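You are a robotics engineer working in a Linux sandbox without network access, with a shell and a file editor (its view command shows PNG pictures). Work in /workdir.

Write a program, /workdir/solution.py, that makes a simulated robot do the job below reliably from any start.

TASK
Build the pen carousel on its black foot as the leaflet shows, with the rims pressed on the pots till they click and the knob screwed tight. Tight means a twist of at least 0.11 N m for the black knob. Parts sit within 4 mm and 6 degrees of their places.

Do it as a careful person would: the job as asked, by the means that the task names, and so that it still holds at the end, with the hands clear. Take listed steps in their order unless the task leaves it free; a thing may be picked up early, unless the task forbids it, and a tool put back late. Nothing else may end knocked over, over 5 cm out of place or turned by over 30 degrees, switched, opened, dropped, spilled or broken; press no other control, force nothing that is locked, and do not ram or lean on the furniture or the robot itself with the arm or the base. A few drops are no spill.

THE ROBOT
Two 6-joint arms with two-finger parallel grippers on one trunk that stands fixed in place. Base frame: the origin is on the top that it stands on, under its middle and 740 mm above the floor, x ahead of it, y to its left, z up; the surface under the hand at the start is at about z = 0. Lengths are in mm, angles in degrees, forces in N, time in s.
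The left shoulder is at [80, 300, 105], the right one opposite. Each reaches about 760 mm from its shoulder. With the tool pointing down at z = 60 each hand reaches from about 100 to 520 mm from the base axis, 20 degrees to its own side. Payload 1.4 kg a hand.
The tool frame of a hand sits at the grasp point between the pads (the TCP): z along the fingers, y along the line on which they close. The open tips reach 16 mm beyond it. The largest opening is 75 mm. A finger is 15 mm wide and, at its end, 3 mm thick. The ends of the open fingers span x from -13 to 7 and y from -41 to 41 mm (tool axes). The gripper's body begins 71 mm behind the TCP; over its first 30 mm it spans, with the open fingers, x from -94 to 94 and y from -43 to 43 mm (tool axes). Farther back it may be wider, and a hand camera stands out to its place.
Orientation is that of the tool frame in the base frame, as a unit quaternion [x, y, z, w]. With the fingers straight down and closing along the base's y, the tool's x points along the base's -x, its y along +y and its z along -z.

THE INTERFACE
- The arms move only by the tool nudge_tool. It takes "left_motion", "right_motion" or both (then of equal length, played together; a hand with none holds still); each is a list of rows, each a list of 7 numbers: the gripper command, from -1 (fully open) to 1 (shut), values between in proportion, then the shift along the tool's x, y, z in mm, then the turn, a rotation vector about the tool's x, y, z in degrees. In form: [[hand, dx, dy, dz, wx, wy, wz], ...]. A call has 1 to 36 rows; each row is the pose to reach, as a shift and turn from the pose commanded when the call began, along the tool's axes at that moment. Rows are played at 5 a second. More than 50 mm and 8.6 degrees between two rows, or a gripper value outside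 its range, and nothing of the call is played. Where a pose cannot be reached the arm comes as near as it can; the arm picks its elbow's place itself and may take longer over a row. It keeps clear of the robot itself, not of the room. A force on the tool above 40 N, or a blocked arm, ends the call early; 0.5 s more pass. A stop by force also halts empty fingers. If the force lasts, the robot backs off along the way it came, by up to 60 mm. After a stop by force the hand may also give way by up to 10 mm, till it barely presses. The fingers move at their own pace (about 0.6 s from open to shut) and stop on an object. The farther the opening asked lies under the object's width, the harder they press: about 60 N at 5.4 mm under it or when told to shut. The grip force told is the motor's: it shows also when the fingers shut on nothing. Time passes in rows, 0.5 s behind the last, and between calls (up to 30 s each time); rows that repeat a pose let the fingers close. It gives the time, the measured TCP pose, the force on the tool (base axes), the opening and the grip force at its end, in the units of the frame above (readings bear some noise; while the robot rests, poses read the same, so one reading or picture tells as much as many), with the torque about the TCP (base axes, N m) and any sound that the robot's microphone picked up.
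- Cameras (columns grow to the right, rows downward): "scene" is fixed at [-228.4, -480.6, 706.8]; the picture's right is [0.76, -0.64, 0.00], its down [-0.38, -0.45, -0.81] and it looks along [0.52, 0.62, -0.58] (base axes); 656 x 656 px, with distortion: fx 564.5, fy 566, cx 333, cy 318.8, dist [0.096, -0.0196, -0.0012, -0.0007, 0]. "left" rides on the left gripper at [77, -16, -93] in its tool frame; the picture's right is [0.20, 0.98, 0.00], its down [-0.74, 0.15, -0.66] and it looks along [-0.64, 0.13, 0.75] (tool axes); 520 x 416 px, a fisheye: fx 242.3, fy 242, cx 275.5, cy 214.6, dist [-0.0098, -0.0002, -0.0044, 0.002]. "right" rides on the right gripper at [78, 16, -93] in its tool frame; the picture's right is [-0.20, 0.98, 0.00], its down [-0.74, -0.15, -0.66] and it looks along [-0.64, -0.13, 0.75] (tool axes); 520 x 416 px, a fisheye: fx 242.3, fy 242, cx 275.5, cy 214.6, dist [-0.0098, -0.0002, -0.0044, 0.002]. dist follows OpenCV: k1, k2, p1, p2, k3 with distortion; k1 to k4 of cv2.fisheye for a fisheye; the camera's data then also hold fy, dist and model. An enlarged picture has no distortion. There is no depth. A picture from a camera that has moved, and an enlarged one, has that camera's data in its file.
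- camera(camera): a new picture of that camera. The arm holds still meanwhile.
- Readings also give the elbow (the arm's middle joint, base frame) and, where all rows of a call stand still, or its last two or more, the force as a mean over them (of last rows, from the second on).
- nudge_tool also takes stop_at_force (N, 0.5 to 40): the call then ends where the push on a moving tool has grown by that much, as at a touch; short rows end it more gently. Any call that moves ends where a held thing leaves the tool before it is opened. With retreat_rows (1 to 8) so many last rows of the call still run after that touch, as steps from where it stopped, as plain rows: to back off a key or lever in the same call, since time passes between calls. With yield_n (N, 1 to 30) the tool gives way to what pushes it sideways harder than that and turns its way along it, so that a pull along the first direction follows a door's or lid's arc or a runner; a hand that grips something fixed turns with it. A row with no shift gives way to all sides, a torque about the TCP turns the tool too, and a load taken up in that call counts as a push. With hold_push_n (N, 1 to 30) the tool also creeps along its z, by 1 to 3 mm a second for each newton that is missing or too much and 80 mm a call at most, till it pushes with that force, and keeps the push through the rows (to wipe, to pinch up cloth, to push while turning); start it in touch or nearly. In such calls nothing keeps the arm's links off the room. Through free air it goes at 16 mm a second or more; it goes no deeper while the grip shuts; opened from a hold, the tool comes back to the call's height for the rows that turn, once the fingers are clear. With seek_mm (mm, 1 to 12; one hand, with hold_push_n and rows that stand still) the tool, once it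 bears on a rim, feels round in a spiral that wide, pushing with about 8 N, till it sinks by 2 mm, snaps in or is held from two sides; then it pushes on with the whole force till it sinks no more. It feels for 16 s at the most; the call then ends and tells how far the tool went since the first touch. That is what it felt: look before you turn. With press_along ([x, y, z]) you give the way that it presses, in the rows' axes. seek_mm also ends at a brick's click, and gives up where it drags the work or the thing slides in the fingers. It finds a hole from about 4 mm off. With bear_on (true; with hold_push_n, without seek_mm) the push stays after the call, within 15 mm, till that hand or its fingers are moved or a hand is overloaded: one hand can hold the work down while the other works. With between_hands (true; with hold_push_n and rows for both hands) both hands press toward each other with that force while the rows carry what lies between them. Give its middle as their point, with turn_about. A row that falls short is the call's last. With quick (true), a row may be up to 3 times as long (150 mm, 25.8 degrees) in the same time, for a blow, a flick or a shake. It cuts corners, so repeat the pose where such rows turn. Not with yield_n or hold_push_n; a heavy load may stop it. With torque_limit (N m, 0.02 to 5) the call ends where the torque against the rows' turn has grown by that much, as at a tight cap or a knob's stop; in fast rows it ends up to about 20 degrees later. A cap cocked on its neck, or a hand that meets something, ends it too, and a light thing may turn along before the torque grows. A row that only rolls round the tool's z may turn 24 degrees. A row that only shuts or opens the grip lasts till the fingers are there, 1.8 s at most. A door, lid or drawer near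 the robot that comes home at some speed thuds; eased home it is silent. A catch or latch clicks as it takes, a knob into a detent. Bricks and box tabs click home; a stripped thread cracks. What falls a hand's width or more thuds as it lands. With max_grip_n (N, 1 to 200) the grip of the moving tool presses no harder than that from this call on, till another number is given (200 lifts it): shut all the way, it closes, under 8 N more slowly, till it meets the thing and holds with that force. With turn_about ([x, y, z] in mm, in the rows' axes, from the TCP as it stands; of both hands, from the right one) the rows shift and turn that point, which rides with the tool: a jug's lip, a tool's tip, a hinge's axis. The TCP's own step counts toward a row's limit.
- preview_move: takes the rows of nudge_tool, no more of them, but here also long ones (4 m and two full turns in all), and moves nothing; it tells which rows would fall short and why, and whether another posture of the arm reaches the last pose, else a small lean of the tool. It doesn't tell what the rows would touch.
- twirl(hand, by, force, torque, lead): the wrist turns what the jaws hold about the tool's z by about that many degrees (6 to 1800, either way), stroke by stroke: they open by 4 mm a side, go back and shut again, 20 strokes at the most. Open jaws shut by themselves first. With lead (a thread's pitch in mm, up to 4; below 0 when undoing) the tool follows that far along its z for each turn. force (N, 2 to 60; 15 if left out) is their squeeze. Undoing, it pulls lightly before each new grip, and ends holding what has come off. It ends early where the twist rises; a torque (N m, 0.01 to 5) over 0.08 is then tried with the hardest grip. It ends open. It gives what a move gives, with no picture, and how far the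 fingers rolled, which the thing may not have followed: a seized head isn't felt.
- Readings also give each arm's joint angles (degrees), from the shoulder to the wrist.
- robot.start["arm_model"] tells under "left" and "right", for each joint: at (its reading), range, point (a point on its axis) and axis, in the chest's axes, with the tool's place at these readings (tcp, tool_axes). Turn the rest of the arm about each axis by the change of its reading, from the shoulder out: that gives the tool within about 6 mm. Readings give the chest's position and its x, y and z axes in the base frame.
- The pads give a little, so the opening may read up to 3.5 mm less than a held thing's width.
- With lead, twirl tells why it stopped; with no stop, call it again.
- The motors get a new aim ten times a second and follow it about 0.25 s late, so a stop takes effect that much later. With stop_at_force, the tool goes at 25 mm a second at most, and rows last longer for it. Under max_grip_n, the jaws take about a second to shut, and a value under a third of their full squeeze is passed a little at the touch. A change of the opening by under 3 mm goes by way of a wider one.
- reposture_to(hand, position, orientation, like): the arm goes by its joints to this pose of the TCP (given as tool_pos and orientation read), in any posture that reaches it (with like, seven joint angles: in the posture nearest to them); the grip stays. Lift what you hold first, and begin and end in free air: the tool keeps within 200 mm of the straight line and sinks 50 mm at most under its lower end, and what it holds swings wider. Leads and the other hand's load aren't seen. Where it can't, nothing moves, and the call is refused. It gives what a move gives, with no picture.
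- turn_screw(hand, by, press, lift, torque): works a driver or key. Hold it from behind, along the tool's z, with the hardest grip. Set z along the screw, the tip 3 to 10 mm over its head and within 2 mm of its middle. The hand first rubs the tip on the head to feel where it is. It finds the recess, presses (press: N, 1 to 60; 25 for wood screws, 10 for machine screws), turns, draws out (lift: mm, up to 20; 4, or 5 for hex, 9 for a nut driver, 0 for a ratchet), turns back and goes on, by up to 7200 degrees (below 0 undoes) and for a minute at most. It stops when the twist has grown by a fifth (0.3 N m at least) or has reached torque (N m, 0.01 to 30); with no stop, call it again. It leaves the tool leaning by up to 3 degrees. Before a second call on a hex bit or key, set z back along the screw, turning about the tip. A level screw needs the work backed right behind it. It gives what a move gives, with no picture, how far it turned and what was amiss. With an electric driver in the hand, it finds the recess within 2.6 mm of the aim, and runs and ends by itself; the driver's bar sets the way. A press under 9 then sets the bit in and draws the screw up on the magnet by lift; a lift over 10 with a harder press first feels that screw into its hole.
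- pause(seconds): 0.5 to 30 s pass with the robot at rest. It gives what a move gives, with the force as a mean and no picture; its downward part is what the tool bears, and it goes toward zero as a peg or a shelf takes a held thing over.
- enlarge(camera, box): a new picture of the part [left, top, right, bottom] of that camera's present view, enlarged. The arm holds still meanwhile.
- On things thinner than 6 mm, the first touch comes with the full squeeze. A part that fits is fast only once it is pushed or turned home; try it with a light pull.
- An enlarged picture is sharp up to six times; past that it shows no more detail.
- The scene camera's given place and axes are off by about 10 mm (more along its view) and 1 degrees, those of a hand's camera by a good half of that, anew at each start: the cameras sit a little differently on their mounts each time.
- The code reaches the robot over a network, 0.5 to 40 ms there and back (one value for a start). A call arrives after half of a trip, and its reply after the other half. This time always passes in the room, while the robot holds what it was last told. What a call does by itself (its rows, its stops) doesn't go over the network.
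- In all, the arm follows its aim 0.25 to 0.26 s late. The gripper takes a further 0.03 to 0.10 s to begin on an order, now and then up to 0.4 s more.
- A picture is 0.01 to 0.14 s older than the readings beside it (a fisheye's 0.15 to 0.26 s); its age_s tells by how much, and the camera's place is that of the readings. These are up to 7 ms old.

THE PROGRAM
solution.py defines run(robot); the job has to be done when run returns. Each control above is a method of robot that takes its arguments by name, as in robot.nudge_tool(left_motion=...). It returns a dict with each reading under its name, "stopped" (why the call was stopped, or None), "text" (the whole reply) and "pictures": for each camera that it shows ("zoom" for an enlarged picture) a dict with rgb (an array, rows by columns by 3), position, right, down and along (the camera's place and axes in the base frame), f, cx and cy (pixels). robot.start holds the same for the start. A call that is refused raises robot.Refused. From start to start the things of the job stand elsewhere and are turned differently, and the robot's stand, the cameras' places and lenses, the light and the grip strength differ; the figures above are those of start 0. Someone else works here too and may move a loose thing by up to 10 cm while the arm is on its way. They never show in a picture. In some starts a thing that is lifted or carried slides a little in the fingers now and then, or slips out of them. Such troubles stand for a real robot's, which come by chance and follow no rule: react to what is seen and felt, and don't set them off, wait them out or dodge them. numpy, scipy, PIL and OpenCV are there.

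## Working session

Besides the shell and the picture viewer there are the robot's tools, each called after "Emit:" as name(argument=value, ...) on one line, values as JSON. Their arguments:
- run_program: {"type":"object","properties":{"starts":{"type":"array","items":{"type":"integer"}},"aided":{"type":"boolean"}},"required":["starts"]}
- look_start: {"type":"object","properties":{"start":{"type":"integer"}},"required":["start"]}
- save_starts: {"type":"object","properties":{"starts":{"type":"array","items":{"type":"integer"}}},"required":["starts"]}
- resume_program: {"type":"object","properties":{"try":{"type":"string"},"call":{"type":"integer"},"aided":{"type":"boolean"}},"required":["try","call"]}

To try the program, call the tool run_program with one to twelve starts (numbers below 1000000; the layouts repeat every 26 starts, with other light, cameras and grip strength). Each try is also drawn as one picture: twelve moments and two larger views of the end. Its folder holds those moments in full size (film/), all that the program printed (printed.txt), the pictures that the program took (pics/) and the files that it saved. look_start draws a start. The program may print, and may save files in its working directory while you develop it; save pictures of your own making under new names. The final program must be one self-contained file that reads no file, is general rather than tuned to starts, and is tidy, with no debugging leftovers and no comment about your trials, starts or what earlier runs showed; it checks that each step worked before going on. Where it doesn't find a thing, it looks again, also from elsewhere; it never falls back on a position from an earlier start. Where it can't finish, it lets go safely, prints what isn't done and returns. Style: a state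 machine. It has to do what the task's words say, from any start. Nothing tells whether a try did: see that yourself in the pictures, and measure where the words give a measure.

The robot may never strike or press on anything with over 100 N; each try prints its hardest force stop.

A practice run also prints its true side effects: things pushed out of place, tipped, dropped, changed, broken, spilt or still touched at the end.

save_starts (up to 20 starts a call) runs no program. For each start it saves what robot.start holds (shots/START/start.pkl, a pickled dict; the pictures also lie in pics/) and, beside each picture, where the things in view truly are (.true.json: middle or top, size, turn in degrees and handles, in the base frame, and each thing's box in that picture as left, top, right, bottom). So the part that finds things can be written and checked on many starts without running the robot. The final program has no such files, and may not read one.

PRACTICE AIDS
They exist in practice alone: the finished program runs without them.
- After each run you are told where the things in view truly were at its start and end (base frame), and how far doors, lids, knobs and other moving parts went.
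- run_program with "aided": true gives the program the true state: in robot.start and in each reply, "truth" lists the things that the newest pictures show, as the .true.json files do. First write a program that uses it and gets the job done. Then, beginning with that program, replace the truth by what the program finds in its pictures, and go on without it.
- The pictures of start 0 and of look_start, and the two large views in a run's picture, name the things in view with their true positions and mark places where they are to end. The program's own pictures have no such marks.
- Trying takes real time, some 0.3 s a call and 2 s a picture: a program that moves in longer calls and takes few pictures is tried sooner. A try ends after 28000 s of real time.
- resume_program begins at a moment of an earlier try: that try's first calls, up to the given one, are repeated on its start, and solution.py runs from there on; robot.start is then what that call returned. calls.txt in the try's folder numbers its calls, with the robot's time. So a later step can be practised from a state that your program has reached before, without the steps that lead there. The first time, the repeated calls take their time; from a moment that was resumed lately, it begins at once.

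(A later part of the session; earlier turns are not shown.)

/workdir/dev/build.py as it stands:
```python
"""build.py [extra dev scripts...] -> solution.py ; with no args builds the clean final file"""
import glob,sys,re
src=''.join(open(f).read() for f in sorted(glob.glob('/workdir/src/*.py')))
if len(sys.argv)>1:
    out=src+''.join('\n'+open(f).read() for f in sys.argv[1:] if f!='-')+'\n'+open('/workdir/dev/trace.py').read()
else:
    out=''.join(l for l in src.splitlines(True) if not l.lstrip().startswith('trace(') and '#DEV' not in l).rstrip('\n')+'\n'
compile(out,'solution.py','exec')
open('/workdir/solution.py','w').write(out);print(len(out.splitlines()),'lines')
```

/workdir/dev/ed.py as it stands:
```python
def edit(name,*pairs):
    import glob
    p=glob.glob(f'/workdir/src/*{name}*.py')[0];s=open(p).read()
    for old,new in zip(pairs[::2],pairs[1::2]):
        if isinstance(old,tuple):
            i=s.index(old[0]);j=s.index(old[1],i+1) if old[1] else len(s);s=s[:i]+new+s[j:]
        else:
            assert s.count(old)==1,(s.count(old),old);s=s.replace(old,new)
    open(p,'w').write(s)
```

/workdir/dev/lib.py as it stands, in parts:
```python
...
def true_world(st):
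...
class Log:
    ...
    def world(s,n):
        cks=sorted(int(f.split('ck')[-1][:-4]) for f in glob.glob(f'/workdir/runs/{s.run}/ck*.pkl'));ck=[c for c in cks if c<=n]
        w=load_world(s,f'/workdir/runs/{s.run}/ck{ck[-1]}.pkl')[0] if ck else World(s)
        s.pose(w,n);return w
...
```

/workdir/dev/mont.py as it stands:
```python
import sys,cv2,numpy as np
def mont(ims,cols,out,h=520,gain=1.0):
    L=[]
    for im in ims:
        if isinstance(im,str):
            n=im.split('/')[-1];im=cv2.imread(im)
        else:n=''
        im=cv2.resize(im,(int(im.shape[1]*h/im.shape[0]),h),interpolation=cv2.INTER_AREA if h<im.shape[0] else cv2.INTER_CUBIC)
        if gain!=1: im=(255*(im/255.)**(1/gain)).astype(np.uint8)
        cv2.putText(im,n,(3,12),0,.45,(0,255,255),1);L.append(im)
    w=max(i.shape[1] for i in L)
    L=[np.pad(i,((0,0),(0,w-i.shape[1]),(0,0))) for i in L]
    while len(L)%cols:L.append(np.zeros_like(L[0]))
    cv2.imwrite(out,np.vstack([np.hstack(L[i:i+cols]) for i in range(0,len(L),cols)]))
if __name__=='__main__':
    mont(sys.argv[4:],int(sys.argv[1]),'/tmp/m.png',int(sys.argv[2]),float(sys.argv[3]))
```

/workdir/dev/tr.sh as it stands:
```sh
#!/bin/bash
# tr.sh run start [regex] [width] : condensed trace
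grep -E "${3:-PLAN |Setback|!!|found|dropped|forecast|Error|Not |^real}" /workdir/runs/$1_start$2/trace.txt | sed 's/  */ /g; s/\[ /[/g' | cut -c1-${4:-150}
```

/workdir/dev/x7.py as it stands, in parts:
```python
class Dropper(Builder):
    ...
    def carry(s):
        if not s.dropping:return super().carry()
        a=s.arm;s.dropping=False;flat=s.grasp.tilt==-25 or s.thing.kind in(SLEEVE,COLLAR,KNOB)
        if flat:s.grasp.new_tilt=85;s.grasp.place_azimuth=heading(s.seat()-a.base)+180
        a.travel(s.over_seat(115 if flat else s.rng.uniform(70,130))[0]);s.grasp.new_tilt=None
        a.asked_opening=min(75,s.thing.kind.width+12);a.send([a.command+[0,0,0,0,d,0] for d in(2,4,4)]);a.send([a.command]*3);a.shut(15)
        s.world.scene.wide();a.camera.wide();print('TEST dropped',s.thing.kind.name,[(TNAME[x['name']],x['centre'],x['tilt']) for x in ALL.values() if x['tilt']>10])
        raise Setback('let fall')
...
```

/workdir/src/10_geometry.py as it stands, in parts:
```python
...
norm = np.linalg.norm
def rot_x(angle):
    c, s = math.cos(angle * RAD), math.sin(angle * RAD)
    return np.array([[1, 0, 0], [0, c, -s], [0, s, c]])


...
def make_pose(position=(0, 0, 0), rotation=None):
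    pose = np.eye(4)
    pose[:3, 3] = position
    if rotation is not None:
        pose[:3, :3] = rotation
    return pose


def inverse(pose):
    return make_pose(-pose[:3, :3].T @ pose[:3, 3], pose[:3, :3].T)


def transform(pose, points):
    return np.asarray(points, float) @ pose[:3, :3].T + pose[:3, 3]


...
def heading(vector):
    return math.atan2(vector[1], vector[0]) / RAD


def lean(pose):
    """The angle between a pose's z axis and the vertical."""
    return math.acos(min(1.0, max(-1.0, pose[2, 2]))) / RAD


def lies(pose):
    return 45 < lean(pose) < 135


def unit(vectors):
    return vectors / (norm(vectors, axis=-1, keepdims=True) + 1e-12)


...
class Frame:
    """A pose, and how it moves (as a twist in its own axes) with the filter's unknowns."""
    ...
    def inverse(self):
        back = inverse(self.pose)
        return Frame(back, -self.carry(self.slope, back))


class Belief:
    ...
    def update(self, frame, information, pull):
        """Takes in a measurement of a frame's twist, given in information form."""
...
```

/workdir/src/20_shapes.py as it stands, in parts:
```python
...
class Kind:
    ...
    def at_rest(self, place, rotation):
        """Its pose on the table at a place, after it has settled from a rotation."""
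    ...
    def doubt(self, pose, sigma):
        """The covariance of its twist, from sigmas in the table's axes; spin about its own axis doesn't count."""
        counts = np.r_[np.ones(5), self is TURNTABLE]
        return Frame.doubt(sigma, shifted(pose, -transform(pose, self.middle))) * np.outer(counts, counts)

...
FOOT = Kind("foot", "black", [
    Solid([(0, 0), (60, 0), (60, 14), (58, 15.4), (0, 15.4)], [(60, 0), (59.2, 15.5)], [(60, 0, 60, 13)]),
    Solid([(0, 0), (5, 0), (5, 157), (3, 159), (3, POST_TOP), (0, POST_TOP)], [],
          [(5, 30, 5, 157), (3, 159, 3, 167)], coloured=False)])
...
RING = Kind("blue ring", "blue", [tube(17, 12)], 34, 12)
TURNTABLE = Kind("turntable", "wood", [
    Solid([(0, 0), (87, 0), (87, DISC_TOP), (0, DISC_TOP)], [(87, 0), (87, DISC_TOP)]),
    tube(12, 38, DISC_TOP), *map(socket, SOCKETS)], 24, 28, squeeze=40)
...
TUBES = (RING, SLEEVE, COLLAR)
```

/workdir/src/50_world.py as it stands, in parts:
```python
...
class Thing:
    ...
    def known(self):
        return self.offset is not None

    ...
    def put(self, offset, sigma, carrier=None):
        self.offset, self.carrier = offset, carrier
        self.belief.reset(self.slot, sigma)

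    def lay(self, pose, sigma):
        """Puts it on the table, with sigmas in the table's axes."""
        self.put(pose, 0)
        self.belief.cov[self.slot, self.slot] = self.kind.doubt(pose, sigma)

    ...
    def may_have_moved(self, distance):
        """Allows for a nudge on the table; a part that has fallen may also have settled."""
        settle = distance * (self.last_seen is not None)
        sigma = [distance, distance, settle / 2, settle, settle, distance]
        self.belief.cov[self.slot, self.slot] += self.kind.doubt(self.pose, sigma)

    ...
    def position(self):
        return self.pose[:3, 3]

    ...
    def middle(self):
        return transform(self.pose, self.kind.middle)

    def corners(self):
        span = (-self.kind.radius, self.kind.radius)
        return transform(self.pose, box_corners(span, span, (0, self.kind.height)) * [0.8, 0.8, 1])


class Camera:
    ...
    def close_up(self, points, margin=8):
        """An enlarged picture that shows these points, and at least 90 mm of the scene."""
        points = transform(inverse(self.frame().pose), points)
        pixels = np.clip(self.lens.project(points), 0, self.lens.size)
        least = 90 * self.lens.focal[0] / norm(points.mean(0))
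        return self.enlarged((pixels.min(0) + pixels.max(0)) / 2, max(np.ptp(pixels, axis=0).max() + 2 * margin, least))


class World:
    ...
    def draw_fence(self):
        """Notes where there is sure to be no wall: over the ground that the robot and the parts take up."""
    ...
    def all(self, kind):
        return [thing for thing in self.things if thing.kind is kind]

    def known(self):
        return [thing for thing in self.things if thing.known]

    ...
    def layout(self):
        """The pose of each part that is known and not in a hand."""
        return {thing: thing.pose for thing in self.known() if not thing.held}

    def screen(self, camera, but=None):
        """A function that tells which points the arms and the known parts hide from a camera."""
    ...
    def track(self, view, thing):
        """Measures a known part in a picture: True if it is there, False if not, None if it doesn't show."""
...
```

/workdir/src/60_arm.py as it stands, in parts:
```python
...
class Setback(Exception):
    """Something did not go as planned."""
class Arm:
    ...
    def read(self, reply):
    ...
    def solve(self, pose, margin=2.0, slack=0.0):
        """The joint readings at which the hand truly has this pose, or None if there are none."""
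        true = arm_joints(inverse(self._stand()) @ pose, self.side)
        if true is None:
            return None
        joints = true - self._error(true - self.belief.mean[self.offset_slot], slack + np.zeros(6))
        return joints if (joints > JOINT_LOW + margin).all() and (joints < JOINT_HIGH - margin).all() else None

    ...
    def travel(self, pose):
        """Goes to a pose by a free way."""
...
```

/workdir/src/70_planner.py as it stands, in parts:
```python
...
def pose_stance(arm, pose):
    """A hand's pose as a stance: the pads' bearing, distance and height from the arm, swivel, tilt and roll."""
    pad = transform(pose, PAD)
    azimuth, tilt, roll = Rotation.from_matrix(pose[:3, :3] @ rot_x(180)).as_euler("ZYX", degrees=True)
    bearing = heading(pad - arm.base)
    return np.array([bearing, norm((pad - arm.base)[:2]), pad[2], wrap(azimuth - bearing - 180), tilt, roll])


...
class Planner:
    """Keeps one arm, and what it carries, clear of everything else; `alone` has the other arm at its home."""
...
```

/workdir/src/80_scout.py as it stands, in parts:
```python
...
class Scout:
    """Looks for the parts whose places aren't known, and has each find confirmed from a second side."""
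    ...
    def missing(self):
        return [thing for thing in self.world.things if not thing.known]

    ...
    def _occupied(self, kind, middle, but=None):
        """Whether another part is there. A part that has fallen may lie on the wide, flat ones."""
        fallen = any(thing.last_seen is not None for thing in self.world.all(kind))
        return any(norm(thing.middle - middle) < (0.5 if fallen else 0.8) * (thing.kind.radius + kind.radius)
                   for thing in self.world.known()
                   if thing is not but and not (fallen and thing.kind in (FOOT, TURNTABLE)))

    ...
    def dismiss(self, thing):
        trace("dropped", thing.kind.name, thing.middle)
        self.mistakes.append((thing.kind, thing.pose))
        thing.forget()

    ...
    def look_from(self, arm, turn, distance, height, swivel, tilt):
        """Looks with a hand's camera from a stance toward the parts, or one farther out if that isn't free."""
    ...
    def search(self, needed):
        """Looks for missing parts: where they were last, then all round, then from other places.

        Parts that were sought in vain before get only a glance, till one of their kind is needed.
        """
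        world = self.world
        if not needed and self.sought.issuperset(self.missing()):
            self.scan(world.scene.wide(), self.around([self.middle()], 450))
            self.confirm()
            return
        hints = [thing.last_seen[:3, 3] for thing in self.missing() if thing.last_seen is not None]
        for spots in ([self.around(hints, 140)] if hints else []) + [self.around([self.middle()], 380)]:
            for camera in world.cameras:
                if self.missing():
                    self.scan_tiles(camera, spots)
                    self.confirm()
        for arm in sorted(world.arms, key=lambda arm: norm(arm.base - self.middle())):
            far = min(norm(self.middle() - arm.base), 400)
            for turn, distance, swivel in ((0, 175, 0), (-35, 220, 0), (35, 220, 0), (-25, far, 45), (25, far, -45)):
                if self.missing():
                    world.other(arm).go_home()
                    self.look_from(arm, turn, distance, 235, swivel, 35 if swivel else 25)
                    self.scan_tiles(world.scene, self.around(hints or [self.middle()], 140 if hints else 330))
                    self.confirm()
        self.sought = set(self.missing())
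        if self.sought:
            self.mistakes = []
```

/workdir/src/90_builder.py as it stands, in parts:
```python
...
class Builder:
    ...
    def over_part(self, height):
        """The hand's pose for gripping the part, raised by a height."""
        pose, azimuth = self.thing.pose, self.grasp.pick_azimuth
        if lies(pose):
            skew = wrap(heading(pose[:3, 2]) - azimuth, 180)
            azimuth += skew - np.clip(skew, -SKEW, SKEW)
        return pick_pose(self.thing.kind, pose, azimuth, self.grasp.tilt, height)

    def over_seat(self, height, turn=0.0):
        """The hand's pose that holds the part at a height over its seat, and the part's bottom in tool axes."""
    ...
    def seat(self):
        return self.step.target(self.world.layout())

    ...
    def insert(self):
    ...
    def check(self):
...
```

View /tmp/m.png

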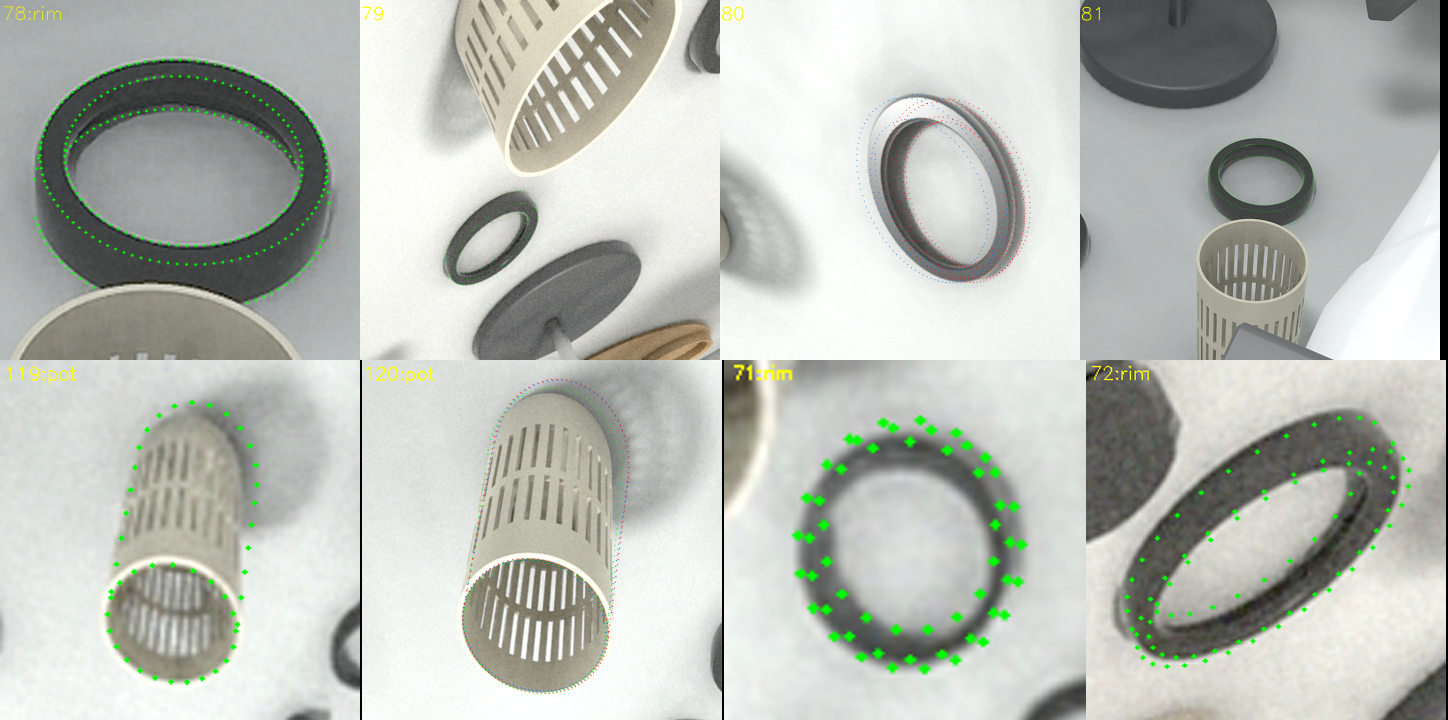

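```bash
cd /workdir && cat > /tmp/e.py <<'EOF'
import sys;sys.path.insert(0,'/workdir/dev')
from ed import edit
edit('world',
('    def lay(self','    def lose'),'''    def lay(self, place, rotation, distance, settle=0.0):
        """Puts it at rest on the table, within about a distance of a place."""
        pose = self.kind.at_rest(place, rotation)
        settle = max(settle, 2.0 if lies(pose) else 0.15)
        self.put(pose, 0)
        self.belief.cov[self.slot, self.slot] = self.kind.doubt(pose, [distance, distance, settle, settle, settle, 5])

''',
('    def close_looks','    def inspect'),'''    def close_ups(self, thing):
        """Close-ups of a part by each camera that can see it, the best placed first."""
        for exposure, _, camera in sorted(((self.exposure(c, thing), c.name, c) for c in self.cameras), reverse=True):
            if exposure > 0.3:
                yield camera.close_up(thing.corners(), 15)

    def close_looks(self, thing):
        for view in self.close_ups(thing):
            found = self.track(view, thing)
            if found is False and not thing.carrier:
                thing.may_have_moved(4)
                found = self.track(view, thing)
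            yield found

    def turned_over(self, thing):
        """Whether a part that was lost once turns out to be the other way up; if so, that is noted."""
        kind, lead = thing.kind, 0.0
        if thing.last_seen is None or kind in (*TUBES, FOOT, TURNTABLE):
            return False
        over = make_pose(2 * kind.middle, rot_x(180))
        for view in self.close_ups(thing):
            pose, hidden = inverse(view.camera.frame().pose) @ thing.pose, self.screen(view.camera, thing)
            for sign, turn in ((1, np.eye(4)), (-1, over)):
                _, match = self.match(view, kind, pose @ turn, kind.doubt(thing.pose @ turn, [3, 3, 2, 2, 2, 2]), hidden)
                lead += sign * (match.support + 0.015 * (thing.pose @ turn)[2, 2] if match else 0)
                trace("flip", kind.name, view.camera.name, sign, round(lean(thing.pose @ turn)), match and int(100 * match.support))
        if lead < 0:
            thing.lay(thing.middle, (thing.pose @ over)[:3, :3], 3)
        return lead < 0

''',
('        thing.lay(kind.at_rest(place','SPOT_STEP = 50'),'''        for settle in (0, 7) if fallen else (0,):
            thing.lay(place, rotation, 20, settle)
            frame = camera.inverse() @ thing.frame() @ Frame(make_pose(kind.middle))
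            ray = np.r_[unit(inverse(frame.pose)[:3, 3]), 0, 0, 0]
            self.belief.update(frame, (np.diag([1, 1, 1, 0, 0, 0]) - np.outer(ray, ray)) / 2, np.zeros(6))
            if self.track(view, thing):
                return True
        return False


''')
edit('scout',
('''        for thing in self.world.known():
            looks, results''','        self.world.draw_fence()'),'''        for thing in [thing for thing in self.world.known() if not thing.confirmed]:
            self.world.turned_over(thing)
            looks, results = self.world.close_looks(thing), []
            while not thing.confirmed and len(results) < len(self.world.cameras):
                results.append(next(looks, None))
            refuted = not thing.confirmed and results.count(False) >= max(results.count(True), 1)
            if refuted or self._occupied(thing.kind, thing.middle, but=thing):
                self.dismiss(thing)
''',
'''            for turn, distance, swivel in ((0, 175, 0), (-35, 220, 0), (35, 220, 0), (-25, far, 45), (25, far, -45)):
''','''            for stance in ((0, 175, 235, 0, 25), (0, 175, 140, 0, 3), (-35, 220, 235, 0, 25), (35, 220, 235, 0, 25),
                           (-25, far, 235, 45, 35), (25, far, 235, -45, 35), (60, 175, 140, 0, 3)):
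''',
'''self.look_from(arm, turn, distance, 235, swivel, 35 if swivel else 25)''','''self.look_from(arm, *stance)''')
edit('builder',
'''            pose = thing.kind.at_rest(transform(pose, thing.kind.middle), pose[:3, :3])
            thing.lay(pose, [3, 3, 0.2, 0.15, 0.15, 4] if lean(pose) < 45 else [8, 8, 1.5, 3, 3, 6])
''','''            thing.lay(transform(pose, thing.kind.middle), pose[:3, :3], 8 if lies(pose) else 3)
''',
'''self.seat()[2] + top - pose[2, 3], 28 + thing.kind.radius * (lean(pose) > 45)), 16)''','''self.seat()[2] + top - pose[2, 3], 28 + thing.kind.radius * lies(pose)), 16)''',
'''        arm.settle(self.over_part(32), within=2.5''','''        if world.turned_over(thing):
            raise Setback(f"the {thing.kind.name} is the other way up")
        arm.settle(self.over_part(32), within=2.5''')
EOF
python3 /tmp/e.py && cat > /tmp/f.py <<'EOF'
exec(open('/workdir/dev/lib.py').read())
trace=lambda *a:0
for st,K in((2,RING),(8,RING),(11,RING),(6,RING)):
    w=true_world(st);sc=Scout(w);t=w.all(K)[0];a=w.arms[0];w.sides=np.array([-425,425.]);out=[]
    def tr(pose):a.joints=a.solve(pose)
    a.travel=tr
    for s in((0,175,235,0,25),(0,175,140,0,3),(60,175,140,0,3),(0,200,150,60,10),(20,200,150,-60,10),(20,200,150,-80,0),(30,175,140,0,3)):
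        got=[];sc.look_round=lambda arm:got.append((int(pose_stance(a,a.pose)[1]),round(w.exposure(a.camera,t),1)));sc.look_from(a,*s);out.append(got)
    print(st,t.position[:2],out)
EOF
python3 /tmp/f.py
```

```text
2 [132. 227.] [[(255, 0.0)], [(175, 1.0)], [], [(199, 1.0)], [(200, 1.0)], [(199, 1.0)], [(175, 1.0)]]
8 [112. 221.] [[(255, 0.0)], [(175, 1.0)], [], [(199, 1.0)], [(200, 1.0)], [(200, 1.0)], [(174, 0.4)]]
11 [177. 418.] [[(175, 0.0)], [(175, 1.0)], [], [(199, 1.0)], [(200, 0.0)], [(200, 0.0)], [(174, 1.0)]]
6 [135. 179.] [[(255, 0.0)], [(174, 1.0)], [], [(200, 1.0)], [(200, 1.0)], [(199, 1.0)], [(175, 1.0)]]
```

```bash
cd /workdir && sed -i 's/    for s in((0,175,235.*/    for s in((0,175,185,0,3),(0,175,185,0,8),(0,175,185,0,12),(0,175,185,0,16),(0,175,190,45,20)):/' /tmp/f.py && python3 /tmp/f.py
```

```text
2 [132. 227.] [[], [(214, 0.3)], [(215, 0.0)], [(214, 0.0)], [(215, 1.0)]]
8 [112. 221.] [[], [(214, 0.0)], [(175, 0.5)], [(214, 0.0)], [(215, 0.2)]]
11 [177. 418.] [[], [(214, 0.3)], [(174, 0.9)], [(174, 0.5)], [(175, 1.0)]]
6 [135. 179.] [[], [(214, 1.0)], [(214, 0.7)], [(214, 0.3)], [(215, 0.5)]]
```

```bash
cd /workdir && cat > /tmp/e.py <<'EOF'
import sys;sys.path.insert(0,'/workdir/dev')
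from ed import edit
edit('scout',
('''            far = min(norm(self.middle()''','''                if self.missing():
                    world.other'''),'''            far, low = min(norm(self.middle() - arm.base), 400), 140 if world.foot.known else 200
            for stance in ((0, 175, low, 0, 3), (0, 175, 235, 0, 25), (-35, 220, 235, 0, 25), (35, 220, 235, 0, 25),
                           (-25, far, 235, 45, 35), (25, far, 235, -45, 35)):
''')
p='/workdir/dev/x7.py';s=open(p).read()
i=s.index("        if flat:s.grasp");j=s.index("        a.asked_opening=min")
s=s[:i]+'''        P=Planner(s.world,a,a.opening,s.world.layout(),load=a.load);goal=s.over_seat(s.rng.uniform(70,130))[0];az=s.grasp.place_azimuth
        for nt,h in itertools.product((80,70,60,50),(60,100,130)) if flat else ():
            s.grasp.new_tilt=nt;s.grasp.place_azimuth=heading(s.seat()-a.base)+180
            if P.check(s.over_seat(h)[0])[0]>5:goal=s.over_seat(h)[0];break
        s.grasp.new_tilt,s.grasp.place_azimuth=None,az;a.travel(goal)
'''+s[j:]
s=s.replace("*10))","*10)+1)")
open(p,'w').write(s)
EOF
python3 /tmp/e.py; python3 dev/build.py dev/x7.py
```

```text
2561 lines
```

Emit:
run_program(starts=[26,27,30,33,34,37], aided=true)

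```text
start 26: the program ran to its end; ended at 789 s after 434 calls; force stops 0; side effects: none; picture: runs/024_start26/film.png
truly, at the start (base frame, mm): blue bearing ring middle [442.0, 318.0, 6.0], turned -170.0 degrees; wooden turntable middle [310.0, 420.0, 19.0], turned -90.0 degrees; long silver sleeve middle [439.0, 423.0, 31.0], turned -17.0 degrees; red clip dish middle [123.0, 133.0, 8.0], turned 106.0 degrees; brass collar middle [462.0, 267.0, 13.0], turned -63.0 degrees; small pen pot middle [235.0, -54.0, 43.0], turned -7.0 degrees; small pen pot middle [314.0, 85.0, 43.0], turned -82.0 degrees; small pen pot middle [416.0, 164.0, 43.0], turned -150.0 degrees; black knob middle [184.0, 291.0, 13.0], turned -152.0 degrees; black pot rim middle [143.0, 21.0, 6.0], turned -146.0 degrees; black pot rim middle [351.0, -3.0, 6.0], turned 98.0 degrees; black pot rim middle [455.0, 6.0, 6.0], turned 81.0 degrees; yellow foam core middle [365.0, -190.0, 7.0], turned -90.0 degrees; carousel foot middle [300.0, 220.0, 84.0], turned -90.0 degrees; white sole plate middle [445.0, -190.0, 9.0], turned -90.0 degrees; eraser shell middle [285.0, -190.0, 10.0], turned -90.0 degrees
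truly, at the end (base frame, mm): blue bearing ring middle [442.0, 318.0, 6.0], turned -170.0 degrees; wooden turntable middle [310.0, 420.0, 19.0], turned -90.0 degrees; long silver sleeve middle [439.0, 423.0, 31.0], turned -17.0 degrees; red clip dish middle [345.0, 44.0, 8.0], turned 30.0 degrees; brass collar middle [179.0, 170.0, 13.0], turned 133.0 degrees; small pen pot middle [235.0, -54.0, 43.0], turned -7.0 degrees; small pen pot middle [249.0, 98.0, 43.0], turned -81.0 degrees; small pen pot middle [449.0, 120.0, 43.0], turned 117.0 degrees; black knob middle [124.0, 123.0, 13.0], turned 43.0 degrees; black pot rim middle [143.0, 21.0, 6.0], turned -146.0 degrees; black pot rim middle [450.0, 194.0, 6.0], turned -147.0 degrees; black pot rim middle [455.0, 6.0, 6.0], turned 81.0 degrees; carousel foot middle [300.0, 220.0, 84.0], turned -90.0 degrees; round magnet middle [210.0, -230.0, 6.0], turned 90.0 degrees; round magnet middle [210.0, -175.0, 6.0], turned 90.0 degrees; round magnet middle [210.0, -120.0, 6.0], turned 90.0 degrees
#434 t=789 STATE PLAN
TEST result tries 1 missing [] fallen [] true []
real 829 cpu 274 calls 434 t 788.9

start 27: the program ran to its end; ended at 392 s after 244 calls; force stops 0; side effects: none; picture: runs/024_start27/film.png
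truly, at the start (base frame, mm): blue bearing ring middle [433.0, 175.0, 6.0], turned 102.0 degrees; wooden turntable middle [254.0, 313.0, 19.0], turned -95.0 degrees; long silver sleeve middle [453.0, 111.0, 31.0], turned -111.0 degrees; red clip dish middle [451.0, 288.0, 8.0], turned -145.0 degrees; brass collar middle [245.0, -25.0, 13.0], turned -125.0 degrees; small pen pot middle [161.0, 86.0, 43.0], turned 41.0 degrees; small pen pot middle [381.0, -1.0, 43.0], turned 79.0 degrees; small pen pot middle [470.0, 16.0, 43.0], turned 69.0 degrees; black knob middle [332.0, -98.0, 13.0], turned 86.0 degrees; black pot rim middle [131.0, -134.0, 6.0], turned 172.0 degrees; black pot rim middle [221.0, -101.0, 6.0], turned -72.0 degrees; black pot rim middle [474.0, -154.0, 6.0], turned 2.0 degrees; yellow foam core middle [365.0, -290.0, 7.0], turned -90.0 degrees; white sole plate middle [445.0, -290.0, 9.0], turned -90.0 degrees; grey felt pad middle [380.0, -182.0, 7.0], turned -90.0 degrees; eraser shell middle [285.0, -290.0, 10.0], turned -90.0 degrees
truly, at the end (base frame, mm): blue bearing ring middle [433.0, 175.0, 6.0], turned 102.0 degrees; wooden turntable middle [254.0, 313.0, 19.0], turned -95.0 degrees; long silver sleeve middle [372.0, -131.0, 31.0], turned 53.0 degrees; red clip dish middle [426.0, 271.0, 8.0], turned -145.0 degrees; brass collar middle [176.0, 195.0, 13.0], turned 54.0 degrees; small pen pot middle [161.0, 86.0, 43.0], turned 41.0 degrees; small pen pot middle [371.0, -33.0, 43.0], turned 98.0 degrees; small pen pot middle [470.0, 16.0, 43.0], turned 69.0 degrees; black knob middle [153.0, -56.0, 13.0], turned 176.0 degrees; black pot rim middle [131.0, -134.0, 6.0], turned 172.0 degrees; black pot rim middle [221.0, -101.0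, 6.0], turned -72.0 degrees; black pot rim middle [474.0, -154.0, 6.0], turned 2.0 degrees; grey felt pad middle [380.0, -182.0, 7.0], turned -90.0 degrees; grey felt pad middle [300.0, -182.0, 7.0], turned -90.0 degrees; yellow foam core middle [365.0, -290.0, 7.0], turned -90.0 degrees; white sole plate middle [445.0, -290.0, 9.0], turned -90.0 degrees
#244 t=392 STATE PLAN
TEST result tries 3 missing [] fallen [] true [('sleeve', 180)]
real 372 cpu 72 calls 244 t 391.8

start 30: the program ran to its end; ended at 295 s after 211 calls; force stops 0; side effects: none; picture: runs/024_start30/film.png
truly, at the start (base frame, mm): blue bearing ring middle [342.0, 377.0, 6.0], turned 126.0 degrees; wooden turntable middle [637.0, 470.0, 19.0], turned 136.0 degrees; long silver sleeve middle [601.0, 339.0, 31.0], turned -126.0 degrees; red clip dish middle [566.0, 172.0, 8.0], turned 0.0 degrees; brass collar middle [383.0, 350.0, 13.0], turned 140.0 degrees; small pen pot middle [388.0, 245.0, 43.0], turned -68.0 degrees; small pen pot middle [451.0, 194.0, 43.0], turned 57.0 degrees; small pen pot middle [498.0, 113.0, 43.0], turned 67.0 degrees; black knob middle [394.0, 120.0, 13.0], turned 103.0 degrees; black pot rim middle [235.0, 337.0, 6.0], turned -132.0 degrees; black pot rim middle [436.0, 422.0, 6.0], turned 82.0 degrees; black pot rim middle [455.0, -18.0, 6.0], turned 175.0 degrees; carousel foot middle [509.0, 297.0, 84.0], turned -135.0 degrees; leaflet middle [343.0, -336.0, 133.0], turned -135.0 degrees; grey felt pad middle [296.0, 83.0, 7.0], turned -135.0 degrees; round magnet middle [205.0, 120.0, 6.0], turned 45.0 degrees
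truly, at the end (base frame, mm): blue bearing ring middle [342.0, 377.0, 6.0], turned 126.0 degrees; wooden turntable middle [637.0, 470.0, 19.0], turned 136.0 degrees; long silver sleeve middle [601.0, 339.0, 31.0], turned -126.0 degrees; red clip dish middle [310.0, 272.0, 8.0], turned 49.0 degrees; brass collar middle [236.0, 197.0, 13.0], turned 5.0 degrees; small pen pot middle [388.0, 241.0, 43.0], turned -60.0 degrees; small pen pot middle [392.0, 156.0, 25.0], turned 92.0 degrees; small pen pot middle [498.0, 113.0, 43.0], turned 67.0 degrees; black knob middle [359.0, 117.0, 13.0], turned -106.0 degrees; black pot rim middle [235.0, 337.0, 6.0], turned -132.0 degrees; black pot rim middle [436.0, 422.0, 6.0], turned 82.0 degrees; black pot rim middle [435.0, 24.0, 6.0], turned 175.0 degrees; grey felt pad middle [296.0, 83.0, 7.0], turned -135.0 degrees; round magnet middle [205.0, 120.0, 6.0], turned 45.0 degrees; leaflet middle [343.0, -336.0, 133.0], turned -135.0 degrees; grey felt pad middle [352.0, 27.0, 7.0], turned -135.0 degrees
TEST no tumble pot
TEST result tries 1 missing [] fallen ['pot'] true [('pot', 88)]
real 352 cpu 82 calls 211 t 289.2

start 33: the program ran to its end; ended at 380 s after 205 calls; force stops 0; side effects: none; picture: runs/024_start33/film.png
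truly, at the start (base frame, mm): blue bearing ring middle [187.0, 137.0, 6.0], turned 13.0 degrees; wooden turntable middle [293.0, 303.0, 19.0], turned -85.0 degrees; long silver sleeve middle [399.0, 180.0, 31.0], turned 7.0 degrees; red clip dish middle [457.0, 57.0, 8.0], turned 160.0 degrees; brass collar middle [453.0, 262.0, 13.0], turned 136.0 degrees; small pen pot middle [238.0, -20.0, 43.0], turned -65.0 degrees; small pen pot middle [160.0, 95.0, 43.0], turned 4.0 degrees; small pen pot middle [428.0, -28.0, 43.0], turned 0.0 degrees; black knob middle [162.0, -23.0, 13.0], turned -81.0 degrees; black pot rim middle [142.0, -94.0, 6.0], turned -168.0 degrees; black pot rim middle [327.0, -108.0, 6.0], turned 89.0 degrees; black pot rim middle [344.0, -31.0, 6.0], turned -89.0 degrees; yellow foam core middle [365.0, -290.0, 7.0], turned -90.0 degrees; white sole plate middle [445.0, -290.0, 9.0], turned -90.0 degrees; grey felt pad middle [380.0, -182.0, 7.0], turned -90.0 degrees; eraser shell middle [285.0, -290.0, 10.0], turned -90.0 degrees
truly, at the end (base frame, mm): blue bearing ring middle [187.0, 137.0, 6.0], turned 13.0 degrees; wooden turntable middle [293.0, 303.0, 19.0], turned -85.0 degrees; long silver sleeve middle [202.0, 221.0, 31.0], turned -53.0 degrees; red clip dish middle [457.0, 57.0, 8.0], turned 160.0 degrees; brass collar middle [150.0, -1.0, 13.0], turned 111.0 degrees; small pen pot middle [238.0, -20.0, 43.0], turned -65.0 degrees; small pen pot middle [160.0, 95.0, 43.0], turned 4.0 degrees; small pen pot middle [428.0, -28.0, 43.0], turned 0.0 degrees; black knob middle [479.0, 230.0, 13.0], turned 168.0 degrees; black pot rim middle [142.0, -94.0, 6.0], turned -168.0 degrees; black pot rim middle [327.0, -108.0, 6.0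], turned 89.0 degrees; black pot rim middle [344.0, -31.0, 6.0], turned -89.0 degrees; carousel foot middle [300.0, 120.0, 84.0], turned -90.0 degrees; round magnet middle [210.0, -275.0, 6.0], turned 90.0 degrees; round magnet middle [210.0, -220.0, 6.0], turned 90.0 degrees; eraser shell middle [285.0, -290.0, 10.0], turned -90.0 degrees
      [205] left+ collar seen 1.00 sup 0.93 col 1.00 sur 1.5 tw [ 0.3  0.2  0.5 -0.2 -0.4  0. ] 
TEST result tries 1 missing [] fallen [] true [('knob', 180)]
real 503 cpu 208 calls 205 t 379.6

start 34: the program ran to its end; ended at 322 s after 228 calls; force stops 0; side effects: none; picture: runs/024_start34/film.png
truly, at the start (base frame, mm): blue bearing ring middle [112.0, 221.0, 6.0], turned -2.0 degrees; wooden turntable middle [386.0, 328.0, 19.0], turned -170.0 degrees; long silver sleeve middle [122.0, 145.0, 31.0], turned 10.0 degrees; red clip dish middle [427.0, 148.0, 8.0], turned -95.0 degrees; brass collar middle [214.0, 245.0, 13.0], turned 33.0 degrees; small pen pot middle [154.0, -88.0, 43.0], turned 30.0 degrees; small pen pot middle [544.0, -144.0, 43.0], turned -137.0 degrees; small pen pot middle [467.0, -7.0, 43.0], turned -94.0 degrees; black knob middle [439.0, 79.0, 13.0], turned -33.0 degrees; black pot rim middle [130.0, 47.0, 6.0], turned -75.0 degrees; black pot rim middle [337.0, -13.0, 6.0], turned 63.0 degrees; black pot rim middle [377.0, -106.0, 6.0], turned 72.0 degrees; yellow foam core middle [365.0, -290.0, 7.0], turned -90.0 degrees; white sole plate middle [445.0, -290.0, 9.0], turned -90.0 degrees; grey felt pad middle [380.0, -182.0, 7.0], turned -90.0 degrees; eraser shell middle [285.0, -290.0, 10.0], turned -90.0 degrees
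truly, at the end (base frame, mm): blue bearing ring middle [112.0, 221.0, 6.0], turned -2.0 degrees; wooden turntable middle [386.0, 328.0, 19.0], turned -170.0 degrees; long silver sleeve middle [270.0, -100.0, 31.0], turned -128.0 degrees; red clip dish middle [201.0, 220.0, 8.0], turned 175.0 degrees; brass collar middle [116.0, 184.0, 13.0], turned -75.0 degrees; small pen pot middle [154.0, -88.0, 43.0], turned 30.0 degrees; small pen pot middle [544.0, -144.0, 43.0], turned -137.0 degrees; small pen pot middle [467.0, -7.0, 43.0], turned -94.0 degrees; black knob middle [149.0, 147.0, 13.0], turned 56.0 degrees; black pot rim middle [225.0, -28.0, 6.0], turned -15.0 degrees; black pot rim middle [337.0, -13.0, 6.0], turned 63.0 degrees; black pot rim middle [377.0, -106.0, 6.0], turned 72.0 degrees; carousel foot middle [300.0, 120.0, 84.0], turned -90.0 degrees; round magnet middle [210.0, -220.0, 6.0], turned 90.0 degrees; round magnet middle [210.0, -275.0, 6.0], turned 90.0 degrees; eraser shell middle [285.0, -290.0, 10.0], turned -90.0 degrees
#228 t=322 STATE PLAN
TEST result tries 1 missing [] fallen [] true [('sleeve', 180)]
real 347 cpu 71 calls 228 t 322.2

start 37: the program ran to its end; ended at 402 s after 253 calls; force stops 0; side effects: none; picture: runs/024_start37/film.png
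truly, at the start (base frame, mm): blue bearing ring middle [177.0, 418.0, 6.0], turned -155.0 degrees; wooden turntable middle [331.0, 401.0, 19.0], turned -95.0 degrees; long silver sleeve middle [485.0, 374.0, 31.0], turned -126.0 degrees; red clip dish middle [419.0, 256.0, 8.0], turned -73.0 degrees; brass collar middle [158.0, 287.0, 13.0], turned -45.0 degrees; small pen pot middle [449.0, 142.0, 43.0], turned -168.0 degrees; small pen pot middle [345.0, 93.0, 43.0], turned -84.0 degrees; small pen pot middle [218.0, 97.0, 43.0], turned 62.0 degrees; black knob middle [256.0, -25.0, 13.0], turned 99.0 degrees; black pot rim middle [117.0, 77.0, 6.0], turned -24.0 degrees; black pot rim middle [345.0, 0.0, 6.0], turned 70.0 degrees; black pot rim middle [438.0, 1.0, 6.0], turned -76.0 degrees; carousel foot middle [300.0, 220.0, 84.0], turned -90.0 degrees; yellow foam core middle [365.0, -190.0, 7.0], turned -90.0 degrees; white sole plate middle [445.0, -190.0, 9.0], turned -90.0 degrees; eraser shell middle [285.0, -190.0, 10.0], turned -90.0 degrees
truly, at the end (base frame, mm): blue bearing ring middle [177.0, 418.0, 6.0], turned -155.0 degrees; wooden turntable middle [331.0, 401.0, 19.0], turned -95.0 degrees; long silver sleeve middle [226.0, 342.0, 31.0], turned -51.0 degrees; red clip dish middle [419.0, 256.0, 8.0], turned -73.0 degrees; brass collar middle [158.0, 287.0, 13.0], turned -45.0 degrees; small pen pot middle [449.0, 142.0, 43.0], turned -168.0 degrees; small pen pot middle [402.0, 75.0, 43.0], turned -83.0 degrees; small pen pot middle [218.0, 98.0, 43.0], turned 62.0 degrees; black knob middle [248.0, 20.0, 13.0], turned -94.0 degrees; black pot rim middle [117.0, 77.0, 6.0], turned -24.0 degrees; black pot rim middle [345.0, 0.0,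 6.0], turned 70.0 degrees; black pot rim middle [438.0, 1.0, 6.0], turned -76.0 degrees; carousel foot middle [300.0, 220.0, 84.0], turned -90.0 degrees; round magnet middle [210.0, -230.0, 6.0], turned 90.0 degrees; round magnet middle [210.0, -175.0, 6.0], turned 90.0 degrees; eraser shell middle [285.0, -190.0, 10.0], turned -90.0 degrees
#253 t=402 STATE PLAN
TEST result tries 1 missing [] fallen [] true []
real 390 cpu 75 calls 253 t 402.4
```

```bash
cd /workdir && ls && wc -l src/*.py && ls runs | tail -20 && cat dev/dt.sh && dev/dt.sh 024 33 | cut -c1-220 | head -150
```

```text
dev
pics
runs
shots
solution.py
src
start0
   170 src/10_geometry.py
   198 src/20_shapes.py
   173 src/30_robot_model.py
   232 src/40_vision.py
   385 src/50_world.py
   299 src/60_arm.py
   401 src/70_planner.py
   143 src/80_scout.py
   431 src/90_builder.py
  2432 total
022_start26
022_start27
022_start28
022_start29
022_start30
022_start31
022_start32
022_start33
023_start28
023_start34
023_start35
023_start36
023_start37
023_start38
024_start26
024_start27
024_start30
024_start33
024_start34
024_start37
#!/bin/bash
r=$1;shift
for s in $@; do echo "== $s $(tail -1 /workdir/runs/${r}_start$s/trace.txt)"; /workdir/dev/tr.sh $r $s "PLAN [DT]|Setback: [^l]|!! call [0-9]+ [^N]|found|dropped|TEST|Error" 130 | sed -E 's/ t=[0-9]+//; s/\.[0-9]*//g; s/TEST result tries 1 missing \[\] fallen \[\] true \[\]/OK/;s/(PLAN DROP \w+).*/\1/' | awk '/OK|TEST/{p=1}p' | uniq -c | sed 's/^ *1 //'; done
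== 33 real 503 cpu 208 calls 205 t 379.6
OK
 #41 PLAN DROP sleeve
Setback: the left arm has no free way
OK
 #61 PLAN DROP rim
Setback: the foot is no longer where it was
OK
 #69 PLAN DROP pot
Setback: the knob is no longer where it was
 #79 found knob [163 -24 15] 82 64
 #83 dropped knob [163 -24 15]
 #96 found knob [311 -92 15] 91 47
 #100 dropped knob [310 -92 15 ]
 #113 found knob [164 -20 12] 1 82
OK
 #118 PLAN DROP knob
TEST dropped knob [('knob', [479, 230, 13], 180)]
 #144 found knob [479 229 14] 85 75
 #148 dropped knob [479 230 15 ]
 #160 found knob [719 91 13] 179 50
 #166 dropped knob [718 92 13 ]
 #169 found knob [483 235 11] 177 62
 #174 PLAN TUMBLE knob [481 232 13] 180 -> [226 -103 0 ] left -33 60 150 47 16
Setback: the knob is the other way up
TEST result tries 2 missing [] fallen [] true [('knob', 180)]
 #182 PLAN DROP collar
TEST dropped collar [('knob', [479, 230, 13], 180)]
 #204 found collar [153 0 12] 2 74
TEST result tries 1 missing [] fallen [] true [('knob', 180)]
```

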